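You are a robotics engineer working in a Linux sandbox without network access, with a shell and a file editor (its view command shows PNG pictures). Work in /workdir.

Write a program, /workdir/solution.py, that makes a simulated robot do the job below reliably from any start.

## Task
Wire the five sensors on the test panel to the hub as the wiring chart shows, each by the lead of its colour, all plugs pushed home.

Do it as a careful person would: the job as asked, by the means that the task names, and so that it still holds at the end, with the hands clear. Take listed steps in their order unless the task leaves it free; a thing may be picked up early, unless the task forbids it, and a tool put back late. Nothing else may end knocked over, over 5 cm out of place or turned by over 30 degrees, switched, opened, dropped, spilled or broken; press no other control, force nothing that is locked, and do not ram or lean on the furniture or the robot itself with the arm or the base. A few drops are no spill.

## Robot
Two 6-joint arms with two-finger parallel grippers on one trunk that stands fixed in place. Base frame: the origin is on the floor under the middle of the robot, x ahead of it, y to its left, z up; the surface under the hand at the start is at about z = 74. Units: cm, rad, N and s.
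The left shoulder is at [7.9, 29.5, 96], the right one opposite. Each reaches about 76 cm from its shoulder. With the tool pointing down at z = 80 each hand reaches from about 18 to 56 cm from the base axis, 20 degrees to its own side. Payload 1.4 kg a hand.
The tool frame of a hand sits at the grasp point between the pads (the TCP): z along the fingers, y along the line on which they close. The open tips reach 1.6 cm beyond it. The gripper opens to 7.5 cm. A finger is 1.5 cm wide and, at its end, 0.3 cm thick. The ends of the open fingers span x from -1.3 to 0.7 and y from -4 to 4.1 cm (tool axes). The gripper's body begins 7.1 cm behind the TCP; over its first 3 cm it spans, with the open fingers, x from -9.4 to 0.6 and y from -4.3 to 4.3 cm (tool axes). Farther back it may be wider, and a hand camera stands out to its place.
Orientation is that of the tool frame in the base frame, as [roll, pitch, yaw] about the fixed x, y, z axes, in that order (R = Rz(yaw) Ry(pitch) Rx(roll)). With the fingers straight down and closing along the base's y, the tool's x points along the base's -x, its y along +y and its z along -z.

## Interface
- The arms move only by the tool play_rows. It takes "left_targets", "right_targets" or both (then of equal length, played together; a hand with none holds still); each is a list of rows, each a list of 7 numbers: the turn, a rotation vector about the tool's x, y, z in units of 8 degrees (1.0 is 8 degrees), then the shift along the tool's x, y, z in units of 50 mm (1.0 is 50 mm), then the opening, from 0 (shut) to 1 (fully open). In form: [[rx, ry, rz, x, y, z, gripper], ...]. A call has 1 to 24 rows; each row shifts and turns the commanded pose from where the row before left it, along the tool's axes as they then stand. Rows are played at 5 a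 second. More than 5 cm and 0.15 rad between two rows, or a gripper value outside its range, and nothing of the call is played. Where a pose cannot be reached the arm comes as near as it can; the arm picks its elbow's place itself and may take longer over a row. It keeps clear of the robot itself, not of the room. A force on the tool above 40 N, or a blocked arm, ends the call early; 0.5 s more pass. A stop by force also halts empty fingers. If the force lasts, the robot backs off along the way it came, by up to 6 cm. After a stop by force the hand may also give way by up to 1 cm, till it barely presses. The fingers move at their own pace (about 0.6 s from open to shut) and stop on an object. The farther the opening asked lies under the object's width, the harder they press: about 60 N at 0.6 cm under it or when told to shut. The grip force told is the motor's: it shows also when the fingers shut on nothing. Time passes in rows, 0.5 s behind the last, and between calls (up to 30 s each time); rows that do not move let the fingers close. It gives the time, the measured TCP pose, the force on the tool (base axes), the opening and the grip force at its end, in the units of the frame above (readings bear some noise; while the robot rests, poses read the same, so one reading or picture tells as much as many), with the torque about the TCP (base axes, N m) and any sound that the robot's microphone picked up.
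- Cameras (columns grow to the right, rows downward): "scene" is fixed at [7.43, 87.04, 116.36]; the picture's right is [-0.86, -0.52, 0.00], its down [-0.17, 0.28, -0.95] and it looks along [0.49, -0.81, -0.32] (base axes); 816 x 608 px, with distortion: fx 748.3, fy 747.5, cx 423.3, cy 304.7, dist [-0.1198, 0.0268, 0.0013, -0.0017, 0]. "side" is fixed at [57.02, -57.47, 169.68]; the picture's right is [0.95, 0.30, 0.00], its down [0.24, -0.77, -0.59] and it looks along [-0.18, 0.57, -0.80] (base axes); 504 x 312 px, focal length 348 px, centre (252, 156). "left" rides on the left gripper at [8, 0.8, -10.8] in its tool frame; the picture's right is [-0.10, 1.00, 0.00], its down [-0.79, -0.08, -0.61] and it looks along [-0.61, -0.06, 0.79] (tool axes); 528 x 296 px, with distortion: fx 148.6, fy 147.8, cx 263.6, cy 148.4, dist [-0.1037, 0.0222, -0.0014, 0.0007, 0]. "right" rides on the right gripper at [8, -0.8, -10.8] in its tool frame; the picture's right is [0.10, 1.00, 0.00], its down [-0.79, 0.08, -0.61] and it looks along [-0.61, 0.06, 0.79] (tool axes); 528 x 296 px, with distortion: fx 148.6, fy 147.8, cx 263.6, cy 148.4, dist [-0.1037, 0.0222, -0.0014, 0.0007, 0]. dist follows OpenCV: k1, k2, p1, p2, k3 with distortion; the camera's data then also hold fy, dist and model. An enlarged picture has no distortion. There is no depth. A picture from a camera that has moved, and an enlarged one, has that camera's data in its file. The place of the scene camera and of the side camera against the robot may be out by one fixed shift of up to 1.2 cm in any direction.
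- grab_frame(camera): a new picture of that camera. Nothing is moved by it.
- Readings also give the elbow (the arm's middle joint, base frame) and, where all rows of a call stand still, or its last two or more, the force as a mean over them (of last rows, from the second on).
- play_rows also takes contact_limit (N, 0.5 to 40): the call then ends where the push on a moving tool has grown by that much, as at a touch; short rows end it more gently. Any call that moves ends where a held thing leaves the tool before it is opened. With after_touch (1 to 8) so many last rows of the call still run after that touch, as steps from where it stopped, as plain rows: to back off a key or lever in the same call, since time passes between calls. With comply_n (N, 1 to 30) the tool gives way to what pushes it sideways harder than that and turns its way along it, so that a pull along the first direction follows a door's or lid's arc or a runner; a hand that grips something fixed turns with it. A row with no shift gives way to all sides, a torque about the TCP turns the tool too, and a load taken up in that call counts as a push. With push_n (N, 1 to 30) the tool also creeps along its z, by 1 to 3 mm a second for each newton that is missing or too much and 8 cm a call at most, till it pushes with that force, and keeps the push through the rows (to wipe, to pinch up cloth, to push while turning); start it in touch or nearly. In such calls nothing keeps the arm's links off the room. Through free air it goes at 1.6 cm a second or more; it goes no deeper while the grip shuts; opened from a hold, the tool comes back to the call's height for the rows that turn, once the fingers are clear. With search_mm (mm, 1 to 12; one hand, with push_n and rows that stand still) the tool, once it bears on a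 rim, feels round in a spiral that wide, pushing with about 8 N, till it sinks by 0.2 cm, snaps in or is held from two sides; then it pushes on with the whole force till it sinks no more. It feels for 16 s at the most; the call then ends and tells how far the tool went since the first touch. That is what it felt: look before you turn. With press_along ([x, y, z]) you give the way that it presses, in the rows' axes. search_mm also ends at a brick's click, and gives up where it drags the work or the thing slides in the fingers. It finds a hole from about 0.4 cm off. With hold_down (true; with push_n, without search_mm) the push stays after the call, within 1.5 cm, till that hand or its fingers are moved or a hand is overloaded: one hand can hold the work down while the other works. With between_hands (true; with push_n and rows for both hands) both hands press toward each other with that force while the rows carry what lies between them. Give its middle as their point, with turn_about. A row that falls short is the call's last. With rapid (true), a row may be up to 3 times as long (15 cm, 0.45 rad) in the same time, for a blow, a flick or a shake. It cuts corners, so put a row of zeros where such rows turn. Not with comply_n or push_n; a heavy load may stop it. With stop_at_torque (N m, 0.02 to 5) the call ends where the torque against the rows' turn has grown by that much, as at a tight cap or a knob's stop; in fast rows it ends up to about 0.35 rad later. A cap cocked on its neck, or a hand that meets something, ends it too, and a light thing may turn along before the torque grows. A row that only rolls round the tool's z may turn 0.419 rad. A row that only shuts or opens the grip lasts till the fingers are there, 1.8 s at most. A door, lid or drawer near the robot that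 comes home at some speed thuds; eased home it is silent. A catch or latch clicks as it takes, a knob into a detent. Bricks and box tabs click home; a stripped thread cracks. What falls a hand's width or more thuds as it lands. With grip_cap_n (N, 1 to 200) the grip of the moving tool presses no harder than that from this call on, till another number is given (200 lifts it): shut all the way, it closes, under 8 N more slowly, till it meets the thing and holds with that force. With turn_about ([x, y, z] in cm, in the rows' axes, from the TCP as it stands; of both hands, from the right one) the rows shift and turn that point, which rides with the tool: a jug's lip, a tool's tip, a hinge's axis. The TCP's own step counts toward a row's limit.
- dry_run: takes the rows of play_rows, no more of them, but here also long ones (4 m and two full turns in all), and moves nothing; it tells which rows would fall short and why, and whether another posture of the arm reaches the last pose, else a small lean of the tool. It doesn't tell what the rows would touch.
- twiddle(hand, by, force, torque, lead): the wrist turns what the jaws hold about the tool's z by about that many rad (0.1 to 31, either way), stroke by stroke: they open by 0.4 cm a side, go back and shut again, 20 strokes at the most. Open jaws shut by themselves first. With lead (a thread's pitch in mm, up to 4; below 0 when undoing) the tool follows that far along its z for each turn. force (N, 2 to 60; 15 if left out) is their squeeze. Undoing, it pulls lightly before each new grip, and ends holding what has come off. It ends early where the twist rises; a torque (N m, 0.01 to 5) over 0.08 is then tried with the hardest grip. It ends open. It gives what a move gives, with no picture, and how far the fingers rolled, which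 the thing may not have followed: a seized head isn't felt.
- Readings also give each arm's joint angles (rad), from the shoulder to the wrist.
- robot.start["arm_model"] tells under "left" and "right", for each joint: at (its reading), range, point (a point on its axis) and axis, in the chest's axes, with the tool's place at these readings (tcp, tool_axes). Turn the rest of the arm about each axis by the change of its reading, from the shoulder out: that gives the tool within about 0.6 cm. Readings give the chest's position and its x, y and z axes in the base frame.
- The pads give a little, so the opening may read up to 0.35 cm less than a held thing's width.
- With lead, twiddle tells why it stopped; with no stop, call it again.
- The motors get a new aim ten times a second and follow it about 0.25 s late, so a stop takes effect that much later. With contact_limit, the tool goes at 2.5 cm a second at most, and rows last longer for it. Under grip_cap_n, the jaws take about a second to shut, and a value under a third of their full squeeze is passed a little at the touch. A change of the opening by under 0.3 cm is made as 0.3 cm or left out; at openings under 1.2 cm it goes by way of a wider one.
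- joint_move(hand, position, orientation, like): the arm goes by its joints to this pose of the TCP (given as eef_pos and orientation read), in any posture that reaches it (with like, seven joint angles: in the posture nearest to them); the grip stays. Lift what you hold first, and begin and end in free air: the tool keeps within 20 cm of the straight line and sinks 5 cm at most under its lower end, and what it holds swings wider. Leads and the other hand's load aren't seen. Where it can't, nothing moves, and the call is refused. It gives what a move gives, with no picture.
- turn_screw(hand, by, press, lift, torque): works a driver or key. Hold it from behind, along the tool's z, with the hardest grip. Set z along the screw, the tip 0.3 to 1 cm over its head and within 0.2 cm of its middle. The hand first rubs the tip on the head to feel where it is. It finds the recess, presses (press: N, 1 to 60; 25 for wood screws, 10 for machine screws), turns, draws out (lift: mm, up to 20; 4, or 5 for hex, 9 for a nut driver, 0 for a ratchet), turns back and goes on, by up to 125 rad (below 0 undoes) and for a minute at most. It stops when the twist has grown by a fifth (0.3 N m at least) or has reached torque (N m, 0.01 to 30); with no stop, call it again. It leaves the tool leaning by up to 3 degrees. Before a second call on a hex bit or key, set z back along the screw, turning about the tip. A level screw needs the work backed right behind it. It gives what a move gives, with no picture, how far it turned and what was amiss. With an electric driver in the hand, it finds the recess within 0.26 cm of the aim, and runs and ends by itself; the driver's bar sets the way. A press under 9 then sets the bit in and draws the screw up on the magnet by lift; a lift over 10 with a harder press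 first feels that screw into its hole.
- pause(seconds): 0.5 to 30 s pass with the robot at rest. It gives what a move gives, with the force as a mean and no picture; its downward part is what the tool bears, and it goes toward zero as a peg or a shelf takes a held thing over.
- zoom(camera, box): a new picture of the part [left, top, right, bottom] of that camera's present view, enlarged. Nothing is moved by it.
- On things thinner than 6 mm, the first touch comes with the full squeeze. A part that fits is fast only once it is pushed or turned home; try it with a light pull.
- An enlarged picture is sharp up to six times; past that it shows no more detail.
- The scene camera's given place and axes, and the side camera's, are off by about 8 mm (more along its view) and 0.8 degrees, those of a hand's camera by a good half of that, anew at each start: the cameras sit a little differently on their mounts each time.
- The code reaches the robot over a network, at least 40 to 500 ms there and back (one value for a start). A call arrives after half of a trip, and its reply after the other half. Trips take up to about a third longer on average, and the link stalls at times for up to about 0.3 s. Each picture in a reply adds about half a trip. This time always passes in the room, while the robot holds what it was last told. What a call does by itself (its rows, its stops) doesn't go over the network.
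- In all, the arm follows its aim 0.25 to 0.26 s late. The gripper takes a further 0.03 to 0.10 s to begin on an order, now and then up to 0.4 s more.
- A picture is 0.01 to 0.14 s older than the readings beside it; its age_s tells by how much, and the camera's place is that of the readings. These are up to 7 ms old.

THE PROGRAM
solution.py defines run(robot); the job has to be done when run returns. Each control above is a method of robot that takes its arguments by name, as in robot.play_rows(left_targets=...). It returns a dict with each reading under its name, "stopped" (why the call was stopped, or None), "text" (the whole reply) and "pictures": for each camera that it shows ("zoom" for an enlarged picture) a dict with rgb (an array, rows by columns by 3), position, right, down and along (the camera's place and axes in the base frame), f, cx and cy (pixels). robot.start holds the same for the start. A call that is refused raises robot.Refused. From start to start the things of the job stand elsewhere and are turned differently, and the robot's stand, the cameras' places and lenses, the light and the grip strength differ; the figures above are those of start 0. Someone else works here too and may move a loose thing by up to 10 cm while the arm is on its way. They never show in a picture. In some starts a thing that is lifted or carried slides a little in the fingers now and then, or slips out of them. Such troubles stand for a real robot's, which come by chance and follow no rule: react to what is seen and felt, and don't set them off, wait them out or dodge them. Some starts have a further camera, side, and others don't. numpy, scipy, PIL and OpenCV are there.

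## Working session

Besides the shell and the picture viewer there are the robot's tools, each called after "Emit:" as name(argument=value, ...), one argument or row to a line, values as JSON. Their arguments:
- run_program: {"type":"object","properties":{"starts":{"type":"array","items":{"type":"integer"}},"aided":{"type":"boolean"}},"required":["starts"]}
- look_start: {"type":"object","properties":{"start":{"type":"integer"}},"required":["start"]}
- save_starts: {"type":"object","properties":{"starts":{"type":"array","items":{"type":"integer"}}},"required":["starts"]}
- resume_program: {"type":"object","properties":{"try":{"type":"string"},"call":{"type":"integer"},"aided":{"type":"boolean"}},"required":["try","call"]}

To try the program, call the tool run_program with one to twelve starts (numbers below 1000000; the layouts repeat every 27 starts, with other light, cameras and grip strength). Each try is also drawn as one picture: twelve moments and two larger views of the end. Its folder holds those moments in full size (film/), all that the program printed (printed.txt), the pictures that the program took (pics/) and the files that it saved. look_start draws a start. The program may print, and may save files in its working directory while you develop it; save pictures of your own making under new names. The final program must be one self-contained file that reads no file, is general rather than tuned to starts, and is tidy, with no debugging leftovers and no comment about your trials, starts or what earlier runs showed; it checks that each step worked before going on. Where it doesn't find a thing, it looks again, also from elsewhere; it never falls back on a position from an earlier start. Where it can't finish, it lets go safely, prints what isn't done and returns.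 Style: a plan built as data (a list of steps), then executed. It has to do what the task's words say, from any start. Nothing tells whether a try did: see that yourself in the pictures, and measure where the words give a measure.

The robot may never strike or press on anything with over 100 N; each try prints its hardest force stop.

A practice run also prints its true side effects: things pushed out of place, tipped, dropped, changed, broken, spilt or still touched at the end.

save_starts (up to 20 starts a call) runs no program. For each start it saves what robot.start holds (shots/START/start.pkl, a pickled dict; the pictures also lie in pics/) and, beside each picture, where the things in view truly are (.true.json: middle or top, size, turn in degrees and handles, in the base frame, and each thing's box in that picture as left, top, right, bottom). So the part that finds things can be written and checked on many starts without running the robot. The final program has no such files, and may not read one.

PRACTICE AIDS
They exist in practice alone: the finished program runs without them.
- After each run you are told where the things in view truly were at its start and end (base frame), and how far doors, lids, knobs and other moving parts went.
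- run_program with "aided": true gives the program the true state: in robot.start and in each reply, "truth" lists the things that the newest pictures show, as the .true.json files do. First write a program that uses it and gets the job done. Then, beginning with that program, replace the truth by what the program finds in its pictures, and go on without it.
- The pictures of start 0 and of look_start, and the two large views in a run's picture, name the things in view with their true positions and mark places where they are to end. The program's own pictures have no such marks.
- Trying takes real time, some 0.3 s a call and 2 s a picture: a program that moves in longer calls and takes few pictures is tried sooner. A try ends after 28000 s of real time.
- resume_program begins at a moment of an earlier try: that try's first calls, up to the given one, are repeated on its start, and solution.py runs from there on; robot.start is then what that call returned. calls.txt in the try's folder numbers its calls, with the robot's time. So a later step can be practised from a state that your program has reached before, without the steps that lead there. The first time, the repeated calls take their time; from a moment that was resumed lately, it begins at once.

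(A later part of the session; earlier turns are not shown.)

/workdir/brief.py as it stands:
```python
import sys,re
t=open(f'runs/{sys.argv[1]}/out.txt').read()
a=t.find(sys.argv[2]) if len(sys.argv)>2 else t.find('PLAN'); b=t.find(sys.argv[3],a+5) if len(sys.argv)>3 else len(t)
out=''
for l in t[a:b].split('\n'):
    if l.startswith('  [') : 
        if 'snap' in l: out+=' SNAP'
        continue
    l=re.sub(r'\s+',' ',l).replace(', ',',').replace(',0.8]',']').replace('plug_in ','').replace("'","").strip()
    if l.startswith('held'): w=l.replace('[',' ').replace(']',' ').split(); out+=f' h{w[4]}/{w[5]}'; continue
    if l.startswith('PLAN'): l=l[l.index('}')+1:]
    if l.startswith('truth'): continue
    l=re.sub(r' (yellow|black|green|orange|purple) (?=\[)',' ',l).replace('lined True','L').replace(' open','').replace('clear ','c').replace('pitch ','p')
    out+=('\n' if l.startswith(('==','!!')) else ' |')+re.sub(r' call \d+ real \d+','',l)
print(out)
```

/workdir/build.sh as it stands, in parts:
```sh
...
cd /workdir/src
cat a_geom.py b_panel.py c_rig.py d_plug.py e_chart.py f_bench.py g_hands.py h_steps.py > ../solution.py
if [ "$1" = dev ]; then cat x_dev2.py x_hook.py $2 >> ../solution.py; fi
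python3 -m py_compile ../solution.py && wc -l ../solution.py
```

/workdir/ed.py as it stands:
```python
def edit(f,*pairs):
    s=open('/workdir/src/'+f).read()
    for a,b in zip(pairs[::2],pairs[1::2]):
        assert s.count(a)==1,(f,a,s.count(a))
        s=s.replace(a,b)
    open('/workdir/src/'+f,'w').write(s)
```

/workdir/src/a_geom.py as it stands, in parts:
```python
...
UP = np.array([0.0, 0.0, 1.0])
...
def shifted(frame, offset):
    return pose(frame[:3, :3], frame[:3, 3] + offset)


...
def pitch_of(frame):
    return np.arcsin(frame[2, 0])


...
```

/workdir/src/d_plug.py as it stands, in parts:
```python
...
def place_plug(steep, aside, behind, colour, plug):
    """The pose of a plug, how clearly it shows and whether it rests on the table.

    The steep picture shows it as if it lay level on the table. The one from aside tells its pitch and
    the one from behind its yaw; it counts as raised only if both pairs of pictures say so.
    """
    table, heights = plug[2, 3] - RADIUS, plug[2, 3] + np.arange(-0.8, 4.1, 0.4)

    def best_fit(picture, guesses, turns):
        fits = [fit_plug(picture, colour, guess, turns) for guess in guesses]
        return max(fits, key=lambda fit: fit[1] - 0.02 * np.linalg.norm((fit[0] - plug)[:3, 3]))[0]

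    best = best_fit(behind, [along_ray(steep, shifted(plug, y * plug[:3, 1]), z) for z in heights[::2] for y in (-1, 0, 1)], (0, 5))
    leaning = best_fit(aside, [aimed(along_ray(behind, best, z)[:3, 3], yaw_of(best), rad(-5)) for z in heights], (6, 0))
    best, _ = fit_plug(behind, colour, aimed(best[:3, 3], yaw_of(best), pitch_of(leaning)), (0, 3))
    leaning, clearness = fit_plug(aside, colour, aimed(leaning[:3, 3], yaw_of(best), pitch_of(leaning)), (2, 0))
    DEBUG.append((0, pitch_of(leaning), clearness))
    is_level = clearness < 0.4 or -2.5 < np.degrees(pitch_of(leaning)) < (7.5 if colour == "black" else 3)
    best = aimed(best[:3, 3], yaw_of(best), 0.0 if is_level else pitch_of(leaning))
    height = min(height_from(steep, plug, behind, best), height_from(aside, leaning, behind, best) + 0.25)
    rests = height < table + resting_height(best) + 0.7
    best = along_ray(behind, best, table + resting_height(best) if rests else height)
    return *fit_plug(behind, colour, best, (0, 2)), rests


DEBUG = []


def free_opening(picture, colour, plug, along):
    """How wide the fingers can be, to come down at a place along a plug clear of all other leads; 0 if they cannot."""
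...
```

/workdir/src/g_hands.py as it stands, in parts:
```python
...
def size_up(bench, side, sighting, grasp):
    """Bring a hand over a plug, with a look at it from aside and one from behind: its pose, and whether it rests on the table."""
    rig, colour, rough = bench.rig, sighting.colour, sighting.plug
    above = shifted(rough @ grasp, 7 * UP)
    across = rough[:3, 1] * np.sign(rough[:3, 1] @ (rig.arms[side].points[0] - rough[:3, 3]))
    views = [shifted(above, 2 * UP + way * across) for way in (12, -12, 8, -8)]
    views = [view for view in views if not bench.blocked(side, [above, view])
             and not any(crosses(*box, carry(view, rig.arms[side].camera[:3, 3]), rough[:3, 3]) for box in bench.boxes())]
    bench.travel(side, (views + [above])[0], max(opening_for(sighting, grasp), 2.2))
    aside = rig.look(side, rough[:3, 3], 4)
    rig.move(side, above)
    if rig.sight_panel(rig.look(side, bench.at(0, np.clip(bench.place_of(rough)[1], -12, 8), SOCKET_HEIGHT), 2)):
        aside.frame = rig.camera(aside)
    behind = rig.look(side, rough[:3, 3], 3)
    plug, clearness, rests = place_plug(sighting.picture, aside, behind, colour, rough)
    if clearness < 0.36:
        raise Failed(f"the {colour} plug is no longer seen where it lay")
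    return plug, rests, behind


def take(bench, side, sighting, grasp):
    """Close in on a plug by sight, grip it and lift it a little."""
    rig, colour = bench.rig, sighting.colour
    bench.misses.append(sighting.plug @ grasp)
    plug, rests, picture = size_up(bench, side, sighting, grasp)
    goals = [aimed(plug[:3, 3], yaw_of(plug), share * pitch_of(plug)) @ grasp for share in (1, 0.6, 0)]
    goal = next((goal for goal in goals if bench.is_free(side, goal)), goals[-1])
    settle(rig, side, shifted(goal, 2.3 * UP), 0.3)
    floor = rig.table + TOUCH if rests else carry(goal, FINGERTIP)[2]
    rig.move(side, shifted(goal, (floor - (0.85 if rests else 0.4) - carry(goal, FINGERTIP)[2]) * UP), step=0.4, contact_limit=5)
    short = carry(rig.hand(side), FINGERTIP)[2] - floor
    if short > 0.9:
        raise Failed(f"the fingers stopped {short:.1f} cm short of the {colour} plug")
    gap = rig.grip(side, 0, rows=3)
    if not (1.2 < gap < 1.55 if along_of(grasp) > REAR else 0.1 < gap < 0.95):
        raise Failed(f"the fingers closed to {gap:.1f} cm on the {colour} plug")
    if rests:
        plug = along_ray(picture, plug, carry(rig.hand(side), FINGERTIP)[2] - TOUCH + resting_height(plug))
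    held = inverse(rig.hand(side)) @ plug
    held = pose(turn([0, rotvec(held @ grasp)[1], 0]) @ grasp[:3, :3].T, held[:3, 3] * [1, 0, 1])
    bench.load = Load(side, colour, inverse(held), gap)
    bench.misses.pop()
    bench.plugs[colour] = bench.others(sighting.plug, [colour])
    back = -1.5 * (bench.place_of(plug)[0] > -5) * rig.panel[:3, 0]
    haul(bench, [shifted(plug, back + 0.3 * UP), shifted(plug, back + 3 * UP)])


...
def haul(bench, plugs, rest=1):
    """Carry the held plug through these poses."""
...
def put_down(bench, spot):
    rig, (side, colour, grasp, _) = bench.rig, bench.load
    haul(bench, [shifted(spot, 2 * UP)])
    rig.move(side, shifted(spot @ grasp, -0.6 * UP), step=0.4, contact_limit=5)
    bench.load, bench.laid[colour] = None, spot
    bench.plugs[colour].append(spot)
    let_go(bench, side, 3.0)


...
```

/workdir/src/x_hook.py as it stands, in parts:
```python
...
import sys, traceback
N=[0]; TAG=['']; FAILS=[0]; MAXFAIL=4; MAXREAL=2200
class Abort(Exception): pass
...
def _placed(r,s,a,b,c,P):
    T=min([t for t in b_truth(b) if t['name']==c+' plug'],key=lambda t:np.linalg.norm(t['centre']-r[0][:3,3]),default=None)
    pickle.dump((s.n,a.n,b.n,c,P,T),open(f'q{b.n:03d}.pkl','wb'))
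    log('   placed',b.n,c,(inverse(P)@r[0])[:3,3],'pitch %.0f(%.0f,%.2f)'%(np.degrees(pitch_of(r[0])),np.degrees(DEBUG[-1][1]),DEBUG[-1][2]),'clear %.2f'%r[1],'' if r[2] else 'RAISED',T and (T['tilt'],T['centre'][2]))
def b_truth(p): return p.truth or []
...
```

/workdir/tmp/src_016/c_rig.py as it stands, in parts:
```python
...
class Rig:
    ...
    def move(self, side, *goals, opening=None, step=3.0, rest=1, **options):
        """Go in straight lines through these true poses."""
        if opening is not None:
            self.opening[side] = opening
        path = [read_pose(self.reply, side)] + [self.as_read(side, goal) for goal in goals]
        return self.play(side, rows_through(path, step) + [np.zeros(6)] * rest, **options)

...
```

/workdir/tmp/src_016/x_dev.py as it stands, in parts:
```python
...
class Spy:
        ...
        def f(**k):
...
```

```bash
cd /workdir; for r in 0 12 17 18; do echo "--- $r"; python3 brief.py 019_start$r | sed -E 's/\|saw [0-9]+ \[[^|]*//g; s/\|depth[^|]*//g' | cut -c1-330; done
```

```text
--- 0
 | [(move_lead,yellow,36.0,51.0),(plug_in,black,P,1),(plug_in,black,4,1),(plug_in,purple,3,1),(plug_in,purple,D,1),(plug_in,orange,5,1),(plug_in,orange,B,1),(plug_in,green,1,1),(plug_in,green,C,1),(plug_in,yellow,A,1),(plug_in,yellow,2,1)]
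== move_lead yellow 36.0 51.0 0 |placed 38 [-0.19 -0.08 0. ] p0(0,0.75) c0.68 (90,74.7) |took left [0] 3.0 [ 0.09 0. -0.07] p0 |hang ([-7.9,42.0,37.1],0) [([-14.1,38.5,2.0],82.0),([-7.5,42.2,33.6],-90.0)] |put ([-10.9,36.0,0.9],0) 
== black P 1 0 |placed 47 [0.06 0.08 0. ] p0(1,0.78) c0.51 (90,74.7) |took right [0] 3.0 [-0.02 0. -0.07] p-0 h-0.23/0.29 h0.25/0.30 h0.15/0.35 |L 0.0 [-1.79 0.07 0.06] SNAP
== black 4 1 0 |placed 55 [ 0.03 -0.18 0. ] p0(2,0.80) c0.53 (90,74.7) |took right [0] 3.0 [-0.24 0. -0.07] p-0 h-0.3/0.26 h-0.25/0.25 h0.03/0.28 h0.03/0.34 h0.05/0.33 |L 0.0 [-1.75 -0.05 -0.2 ] SNAP
== purple 3 1 0 |placed 66 [ 0.25 -0.04 0. ] p0(1,0.77) c0.67 (90,74.7) |took left [0] 3.0 [-0.34 0. -0.07] p-0 h0.15/0.74 h0.18/0.73 h0.15/0.74 h0.15/0.77 |L 0.0 [-1.75 -0.04 -0.05] SNAP
== purple D 1 0 |placed 75 [-0.21 -0.18 0. ] p0(1,0.74) c0.67 (90,74.7) |took right [0] 3.0 [-0.12 0. -0.07] p1 h0.08/0.76 h0.08/0.76 h0.08/0.75 |L 0.0 [-1.86 -0.05 0. ] SNAP
== orange 5 1 0 |placed 84 [0.12 0.08 0. ] p0(2,0.75) c0.72 (90,74.7) |took right [0] 3.0 [-0.17 0. -0.07] p0 |hang ([-10.0,11.0,41.0],35) [([-17.9,6.5,4.8],118.0),([-10.1,11.9,37.5],-56.0)] h0.65/0.45 h-0.08/0.43 h0.08/0.46 h0.43/0.52 h-0.18/0.36 |L 0.0 [-1.74 -0.09 -0.19] h-0.18/0.73 h0.13/0.44 h0.6/0.44 h0.58/0.41 |L 0.2 [-1.
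== orange B 1 0 |placed 98 [-0.12 -0.04 0. ] p0(2,0.79) c0.74 (90,74.7) |took right [0] 3.0 [-0.2 0. -0.07] p-0 |put ([-14.0,5.0],0) |placed 103 [ 0.06 -0.04 0. ] p0(0,0.78) c0.72 (90,74.8) |took left [0] 3.0 [-0.19 0. -0.07] p-0 h0.12/0.72 h0.12/0.72 h0.12/0.73 |L 0.0 [-1.71 -0.06 0.1 ] SNAP
== green 1 1 0 |NO SIGHT 111 |placed 112 [-0.2 0.01 0. ] p0(1,0.76) c0.55 (90,74.7) |took left [12] 3.0 [ 0.18 0.57 -0.05] p-1 |put ([-8.0,25.5],0) |placed 118 [0.12 0. 0. ] p0(1,0.74) c0.65 (90,74.7) |took left [0] 3.0 [-0.09 0. -0.07] p0 h0.18/0.68 h0.12/0.68 h0.18/0.70 h0.15/0.71 h0.12/0.71 |L 0.0 [-1.75 0.05 -0.18] SNAP
== green C 1 0 |NO SIGHT 127 |placed 128 [-0.06 0.06 0. ] p0(1,0.77) c0.65 (90,74.7) |took left [0] 3.0 [-0.02 0. -0.07] p-0 h0.15/0.66 h0.12/0.64 h0.12/0.65 h0.12/0.68 h0.12/0.68 |L 0.0 [-1.84 0.09 -0.24] SNAP
== yellow A 1 0 |placed 139 [ 0.06 -0.08 0. ] p0(0,0.74) c0.67 (90,74.7) |took left [0] 3.0 [-0.03 0. -0.07] p-0 h0.13/0.72 h0.15/0.72 |NO SIGHT 142 h0.12/0.74 h0.13/0.75 |L 0.0 [-1.6 0.03 0.04] h0.15/0.73 h0.15/0.73 |NO SIGHT 146 h0.15/0.74 h0.15/0.74 |NO SIGHT 148 h0.15/0.75 |L 0.2 [-1.67 -0.02 0.14] SNAP
== yellow 2 1 0 |NO SIGHT 152 |placed 153 [0. 0.08 0. ] p0(1,0.78) c0.68 (90,74.7) |took left [0] 3.0 [-0.08 0. -0.07] p-0 h0.12/0.68 h0.12/0.70 h0.12/0.72 h0.15/0.72 |L 0.0 [-1.79 -0.06 -0.04] SNAP
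== inspect 0 |END calls 426 real 1486 |
--- 12
 | [(move_lead,yellow,36.0,51.0),(plug_in,black,P,1),(plug_in,black,4,1),(plug_in,purple,3,1),(plug_in,purple,D,1),(plug_in,orange,5,1),(plug_in,orange,B,1),(plug_in,green,1,1),(plug_in,green,C,1),(plug_in,yellow,A,1),(plug_in,yellow,2,1)]
== move_lead yellow 36.0 51.0 0 |placed 36 [0.12 0.12 0. ] p0(1,0.73) c0.68 (90,74.7) |took left [0] 3.0 [-0.19 0. -0.07] p0 |hang ([-5.1,42.0,37.0],-1) [([-10.9,37.6,1.8],84.0),([-4.8,42.1,33.3],-90.0)] |put ([-8.1,36.0],-1) 
== black P 1 0 |placed 45 [0.13 0.04 0. ] p0(1,0.77) c0.56 (90,74.7) |took right [0] 3.0 [-0.08 0. -0.07] p-0 h0.08/0.32 h-0.43/0.31 h0.03/0.37 |L 0.0 [-1.72 0.06 0.11] SNAP
== black 4 1 0 |placed 53 [ 0.12 -0.2 0. ] p0(1,0.76) c0.55 (90,74.7) |took right [0] 3.0 [-0.04 0. -0.07] p0 h-0.48/0.30 h-0.48/0.26 h0.03/0.23 |L 0.0 [-1.73 -0.05 0.05] SNAP
== purple 3 1 0 |placed 62 [ 0.12 -0.12 0. ] p0(0,0.72) c0.66 (90,74.7) |took left [0] 3.0 [-0.23 0. -0.07] p0 h0.08/0.60 h0.13/0.61 h0.12/0.63 |L 0.0 [-1.8 -0.03 0.09] SNAP
== purple D 1 0 |placed 70 [-0.06 -0.16 0. ] p0(1,0.75) c0.71 (90,74.7) |took right [0] 3.0 [-0.28 0. -0.07] p-0 h0.05/0.71 h0.05/0.72 h0.08/0.72 |L 0.0 [-1.86 -0.07 0.02] SNAP
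== orange 5 1 0 |placed 79 [0.06 0.2 0. ] p0(-1,0.74) c0.72 (90,74.7) |took right [0] 3.0 [-0.2 0. -0.07] p-0 |hang ([-10.0,11.0,41.0],19) [([-14.9,7.9,4.9],103.0),([-9.5,11.5,38.0],-70.0)] h0.1/0.70 h0.08/0.71 h0.08/0.73 h0.12/0.75 h0.1/0.76 |L 0.0 [-1.7 0.02 0.04] h0.1/0.71 h0.08/0.70 h0.08/0.72 h0.12/0.75 |L 0.2 [-1.68 0.03 0
== orange B 1 0 |placed 93 [ 0. -0.04 0. ] p0(1,0.77) c0.73 (90,74.8) |took right [0] 3.0 [-0.16 0. -0.07] p0 |put ([-14.0,5.1,0.7],-1) |placed 98 [ 0.12 -0.08 0. ] p0(0,0.76) c0.69 (90,74.8) |took left [0] 3.0 [-0.18 0. -0.07] p-0 h0.1/0.68 h0.1/0.67 h0.15/0.67 |L 0.0 [-1.63 -0.04 0.1 ] SNAP
== green 1 1 0 |placed 107 [-0.07 -0.14 0. ] p0(-0,0.74) c0.62 (90,74.7) |took left [0] 3.0 [-0.25 0. -0.07] p-0 h0.13/0.55 h0.15/0.55 h0.15/0.57 |L 0.0 [-1.69 0.11 -0. ] SNAP
== green C 1 0 |placed 115 [-0.06 -0.09 0. ] p0(1,0.75) c0.62 (90,74.7) |took left [0] 3.0 [-0.16 0. -0.07] p-0 h0.2/0.60 h0.18/0.60 h0.18/0.62 h0.15/0.63 |L 0.0 [-1.7 -0.05 -0.03] SNAP
== yellow A 1 0 |placed 125 [-0. -0.04 0. ] p0(1,0.73) c0.67 (90,74.7) |took left [0] 3.0 [-0.07 0. -0.07] p0 h0.15/0.65 h0.12/0.65 h0.1/0.67 |L 0.0 [-1.68 0.01 0.07] SNAP
== yellow 2 1 0 |NO SIGHT 132 |placed 133 [ 0.06 -0.12 0. ] p0(1,0.74) c0.65 (90,74.7) |took left [0] 3.0 [-0.29 0. -0.07] p-0 h0.2/0.61 h0.13/0.62 h0.12/0.65 |L 0.0 [-1.68 -0. 0.08] SNAP
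== inspect 0 |END calls 394 real 1448 |
--- 17
 | [(move_lead,orange,-44.0,-28.0),(move_lead,yellow,36.0,51.0),(plug_in,black,P,1),(plug_in,black,4,1),(plug_in,purple,3,1),(plug_in,purple,D,1),(plug_in,orange,5,1),(plug_in,orange,B,1),(plug_in,green,1,1),(plug_in,green,C,1),(plug_in,yellow,A,1),(plug_in,yellow,2,1)]
== move_lead orange -44.0 -28.0 0 |placed 35 [-0.19 0.04 0. ] p0(1,0.75) c0.72 (90,74.7) |took right [0] 3.0 [ 0.01 0. -0.07] p0 |hang ([-4.8,-32.8,37.1],0) [([-15.2,-28.1,2.9],75.0),([-4.6,-32.7,33.6],-90.0)] |put ([-7.8,-38.8,0.9],0) 
== move_lead yellow 36.0 51.0 0 |placed 44 [-0.12 0.04 0. ] p0(-0,0.72) c0.66 (90,74.7) |took left [0] 3.0 [-0.12 0. -0.07] p0 |hang ([-5.0,42.0,37.1],0) [([-12.4,39.4,1.6],84.0),([-4.5,42.4,33.1],-90.0)] |put ([-8.0,36.0],0) 
== black P 1 0 |placed 53 [ 0.13 -0. 0. ] p0(2,0.79) c0.49 (90,74.7) |took right [0] 3.0 [-0.09 0. -0.07] p0 h-0.35/0.29 h0.03/0.35 h-0.05/0.42 h-0.08/0.44 h-0.03/0.38 |L 0.0 [-1.81 -0. -0.1 ] SNAP
== black 4 1 0 |placed 63 [ 0.06 -0.08 0. ] p0(4,0.83) c0.53 (90,74.7) |took left [0] 3.0 [-0.3 0. -0.07] p-0 h0.2/0.40 h0.18/0.38 h0.13/0.32 |L 0.0 [-1.72 0. -0.03] SNAP
== purple 3 1 0 |placed 72 [ 0.19 -0.12 0. ] p0(0,0.74) c0.68 (90,74.7) |took left [0] 3.0 [-0.28 0. -0.07] p0 h0.18/0.78 h0.18/0.78 h0.15/0.79 |L 0.0 [-1.75 -0.01 0.08] SNAP
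== purple D 1 0 |placed 80 [-0.12 -0.08 0. ] p0(0,0.79) c0.67 (90,74.8) |took right [0] 3.0 [-0.31 0. -0.07] p-0 h0.03/0.78 h0.03/0.77 |NO SIGHT 83 h0./0.76 |NO SIGHT 84 h0.03/0.76 h0./0.74 |L 0.0 [-1.87 0.03 -0.06] SNAP
== orange 5 1 0 |placed 91 [ 0.12 -0. 0. ] p0(0,0.72) c0.73 (90,74.7) |took right [0] 3.0 [ 0.06 0. -0.07] p0 |hang ([-10.0,11.0,41.0],35) [([-17.9,10.9,5.4],113.0),([-9.7,12.1,37.9],-55.0)] h0.1/0.73 h0.1/0.74 h0.08/0.75 h0.2/0.74 |L 0.0 [-1.74 0.05 -0. ] SNAP
== orange B 1 0 |placed 100 [ 0.19 -0.08 0. ] p0(-0,0.75) c0.75 (90,74.8) |took left [0] 3.0 [-0.24 0. -0.07] p0 h0.18/0.79 h0.18/0.77 h0.15/0.77 |L 0.0 [-1.83 0.02 -0. ] SNAP
== green 1 1 0 |placed 109 [-0. -0.16 0. ] p0(1,0.78) c0.66 (90,74.7) |took left [0] 3.0 [-0.13 0. -0.07] p0 h0.15/0.71 h0.12/0.71 h0.18/0.72 |L 0.0 [-1.73 -0.04 0.06] SNAP
== green C 1 0 |NO SIGHT 116 |placed 117 [ 0.05 -0.1 0. ] p0(1,0.75) c0.62 (90,74.7) |took left [0] 3.0 [-0.18 0. -0.07] p-0 h0.23/0.69 h0.23/0.69 h0.23/0.70 |L 0.0 [-1.75 -0. 0.12] SNAP
== yellow A 1 0 |placed 126 [-0.12 -0.04 0. ] p0(1,0.77) c0.69 (90,74.7) |took left [0] 3.0 [-0.3 0. -0.07] p0 h0.12/0.75 h0.2/0.76 h0.23/0.76 |L 0.0 [-1.78 -0.04 -0.1 ] h0.2/0.76 h0.2/0.76 h0.2/0.77 h0.2/0.77 |L 0.2 [-1.71 -0.03 0.09] SNAP
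== yellow 2 1 0 |NO SIGHT 137 |placed 138 [ 0.19 -0.12 0. ] p0(1,0.79) c0.72 (90,74.7) |took left [0] 3.0 [-0.33 0. -0.07] p0 h0.12/0.73 h0.18/0.73 h0.18/0.74 |L 0.0 [-1.69 -0.06 0.11] SNAP
== inspect 0 |NO SIGHT 145 |END calls 408 real 1523 |
--- 18
 | [(move_lead,yellow,36.0,51.0),(plug_in,black,P,1),(plug_in,black,4,1),(plug_in,purple,3,1),(plug_in,purple,D,1),(plug_in,orange,5,1),(plug_in,orange,B,1),(plug_in,green,1,1),(plug_in,green,C,1),(plug_in,yellow,A,1),(plug_in,yellow,2,1)]
== move_lead yellow 36.0 51.0 0 |placed 39 [-0.13 -0.24 0. ] p0(-0,0.73) c0.64 (90,74.7) |took left [0] 3.0 [-0.08 0. -0.07] p-0 |hang ([-5.0,44.6,37.1],-2) [([-11.3,50.3,2.5],72.0),([-5.4,45.8,33.6],-90.0)] |put ([-8.0,38.6],-2) 
== black P 1 0 |placed 48 [-0.06 -0. 0. ] p0(1,0.81) c0.55 (90,74.7) |took right [0] 3.0 [-0.17 0. -0.07] p-1 h0./0.31 h0.05/0.28 h0.08/0.32 |L 0.0 [-1.78 0.09 0.08] SNAP
== black 4 1 0 |placed 56 [ 0.12 -0.16 0. ] p0(1,0.74) c0.51 (90,74.7) |took right [0] 3.0 [-0.15 0. -0.07] p-0 h-0.33/0.32 h-0.48/0.30 h0.1/0.26 |L 0.0 [-1.86 0. 0.08] SNAP
== purple 3 1 0 |placed 65 [0. 0.04 0. ] p0(-0,0.74) c0.70 (90,74.7) |took left [4] 3.0 [-0.35 0.14 -0.07] p-1 |put ([-14.0,13.7],-2) |placed 71 [0.31 0. 0. ] p0(1,0.68) c0.68 (90,74.7) |took left [0] 2.3 [-0.09 0. -0.07] p0 h0.13/0.68 h0.15/0.69 h0.15/0.72 h0.15/0.73 h0.13/0.72 |L 0.0 [-1.82 0.14 -0.1 ] SNAP
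== purple D 1 0 |placed 81 [ 0.06 -0.04 0. ] p0(1,0.78) c0.69 (90,74.7) |took right [0] 3.0 [-0.41 0. -0.07] p-0 h-0.08/0.75 h0.18/0.74 |NO SIGHT 84 h0.18/0.76 |NO SIGHT 85 h0.2/0.79 |NO SIGHT 86 h0.2/0.79 |L 0.0 [-1.88 -0.01 -0.01] SNAP
== orange 5 1 0 |placed 92 [0.12 0.12 0. ] p0(0,0.74) c0.70 (90,74.7) |took right [0] 3.0 [-0.1 0. -0.07] p0 |hang ([-10.0,11.0,41.0],18) [([-18.5,12.6,5.0],99.0),([-10.4,12.6,37.6],-70.0)] h0.08/0.71 h0.08/0.70 h0.13/0.72 h0.08/0.76 |L 0.0 [-1.74 0.01 0.07] h0.12/0.73 h0.12/0.74 h0.08/0.76 |L 0.2 [-1.87 -0. 0.2 ] SNAP
== orange B 1 0 |placed 104 [ 0. -0.04 0. ] p0(1,0.70) c0.73 (90,74.7) |took right [0] 3.0 [-0.27 0. -0.07] p-0 |put ([-14.0,5.0],-2) |placed 109 [0.25 0. 0. ] p0(0,0.73) c0.70 (90,74.8) |took left [0] 3.0 [-0.37 0. -0.07] p-0 h0.18/0.71 h0.18/0.71 h0.15/0.72 h0.18/0.74 h0.15/0.74 |L 0.0 [-1.71 0.21 0.03] SNAP
== green 1 1 0 |placed 120 [0.19 0.16 0. ] p0(0,0.75) c0.65 (90,74.7) |took left [0] 3.0 [-0.21 0. -0.07] p-0 h0.13/0.48 h0.1/0.51 h0.15/0.58 h0.15/0.61 |L 0.0 [-1.68 0.01 0.04] SNAP
== green C 1 0 |placed 129 [ 0.19 -0.16 0. ] p0(1,0.77) c0.67 (90,74.7) |took left [0] 3.0 [-0.44 0. -0.07] p-0 |put ([-14.0,20.5],33) |placed 134 [ 0.44 -0.12 0. ] p0(1,0.74) c0.73 (90,74.8) |took right [0] 3.0 [-0.63 0. -0.06] p-1 h0.05/0.69 h0.05/0.70 h0.03/0.74 h0.03/0.77 |L 0.0 [-1.81 -0.09 -0.01] SNAP
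== yellow A 1 0 |placed 144 [0.31 0.24 0. ] p0(1,0.68) c0.67 (90,74.7) |took left [0] 3.0 [-0.1 0. -0.07] p0 h0.15/0.69 h0.18/0.68 h0.15/0.69 h0.13/0.70 h0.15/0.70 |L 0.0 [-1.75 0.1 -0.03] SNAP
== yellow 2 1 0 |NO SIGHT 153 |placed 154 [ 0. -0.08 0. ] p0(1,0.67) c0.67 (90,74.7) |took left [0] 3.0 [-0.16 0. -0.07] p-0 h0.12/0.69 h0.12/0.69 h0.15/0.67 h0.18/0.66 |L 0.0 [-1.72 -0.03 0.11] SNAP
== inspect 0 |NO SIGHT 162 |END calls 429 real 1656 |
```

```bash
cd /workdir; cat ed.py; python3 - <<'E'
from ed import edit
edit('d_plug.py', "    DEBUG.append((0, pitch_of(leaning), clearness))\n", "", "DEBUG = []\n\n\n", "")
edit('g_hands.py', "step=0.4, contact_limit=5)\n    short", "step=0.3, contact_limit=5)\n    short",
 "    haul(bench, [shifted(spot, 2 * UP)])\n    rig.move(side, shifted(spot @ grasp, -0.6 * UP), step=0.4, contact_limit=5)",
 "    haul(bench, [shifted(spot, 1.5 * UP)])\n    rig.move(side, shifted(spot @ grasp, -0.4 * UP), step=0.2, contact_limit=5)",
 "if clearness < 0.36:", "if clearness < 0.33:")
edit('x_hook.py', "'pitch %.0f(%.0f,%.2f)'%(np.degrees(pitch_of(r[0])),np.degrees(DEBUG[-1][1]),DEBUG[-1][2])", "'pitch %.0f'%np.degrees(pitch_of(r[0]))", "MAXFAIL=4; MAXREAL=2200", "MAXFAIL=8; MAXREAL=7000")
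E
./build.sh dev; nproc; df -h /workdir | tail -1; du -sh runs
```

```text
def edit(f,*pairs):
    s=open('/workdir/src/'+f).read()
    for a,b in zip(pairs[::2],pairs[1::2]):
        assert s.count(a)==1,(f,a,s.count(a))
        s=s.replace(a,b)
    open('/workdir/src/'+f,'w').write(s)
1601 ../solution.py
2
/dev/vda        252G  6.2G   76G   8% /
4.6G	runs
```

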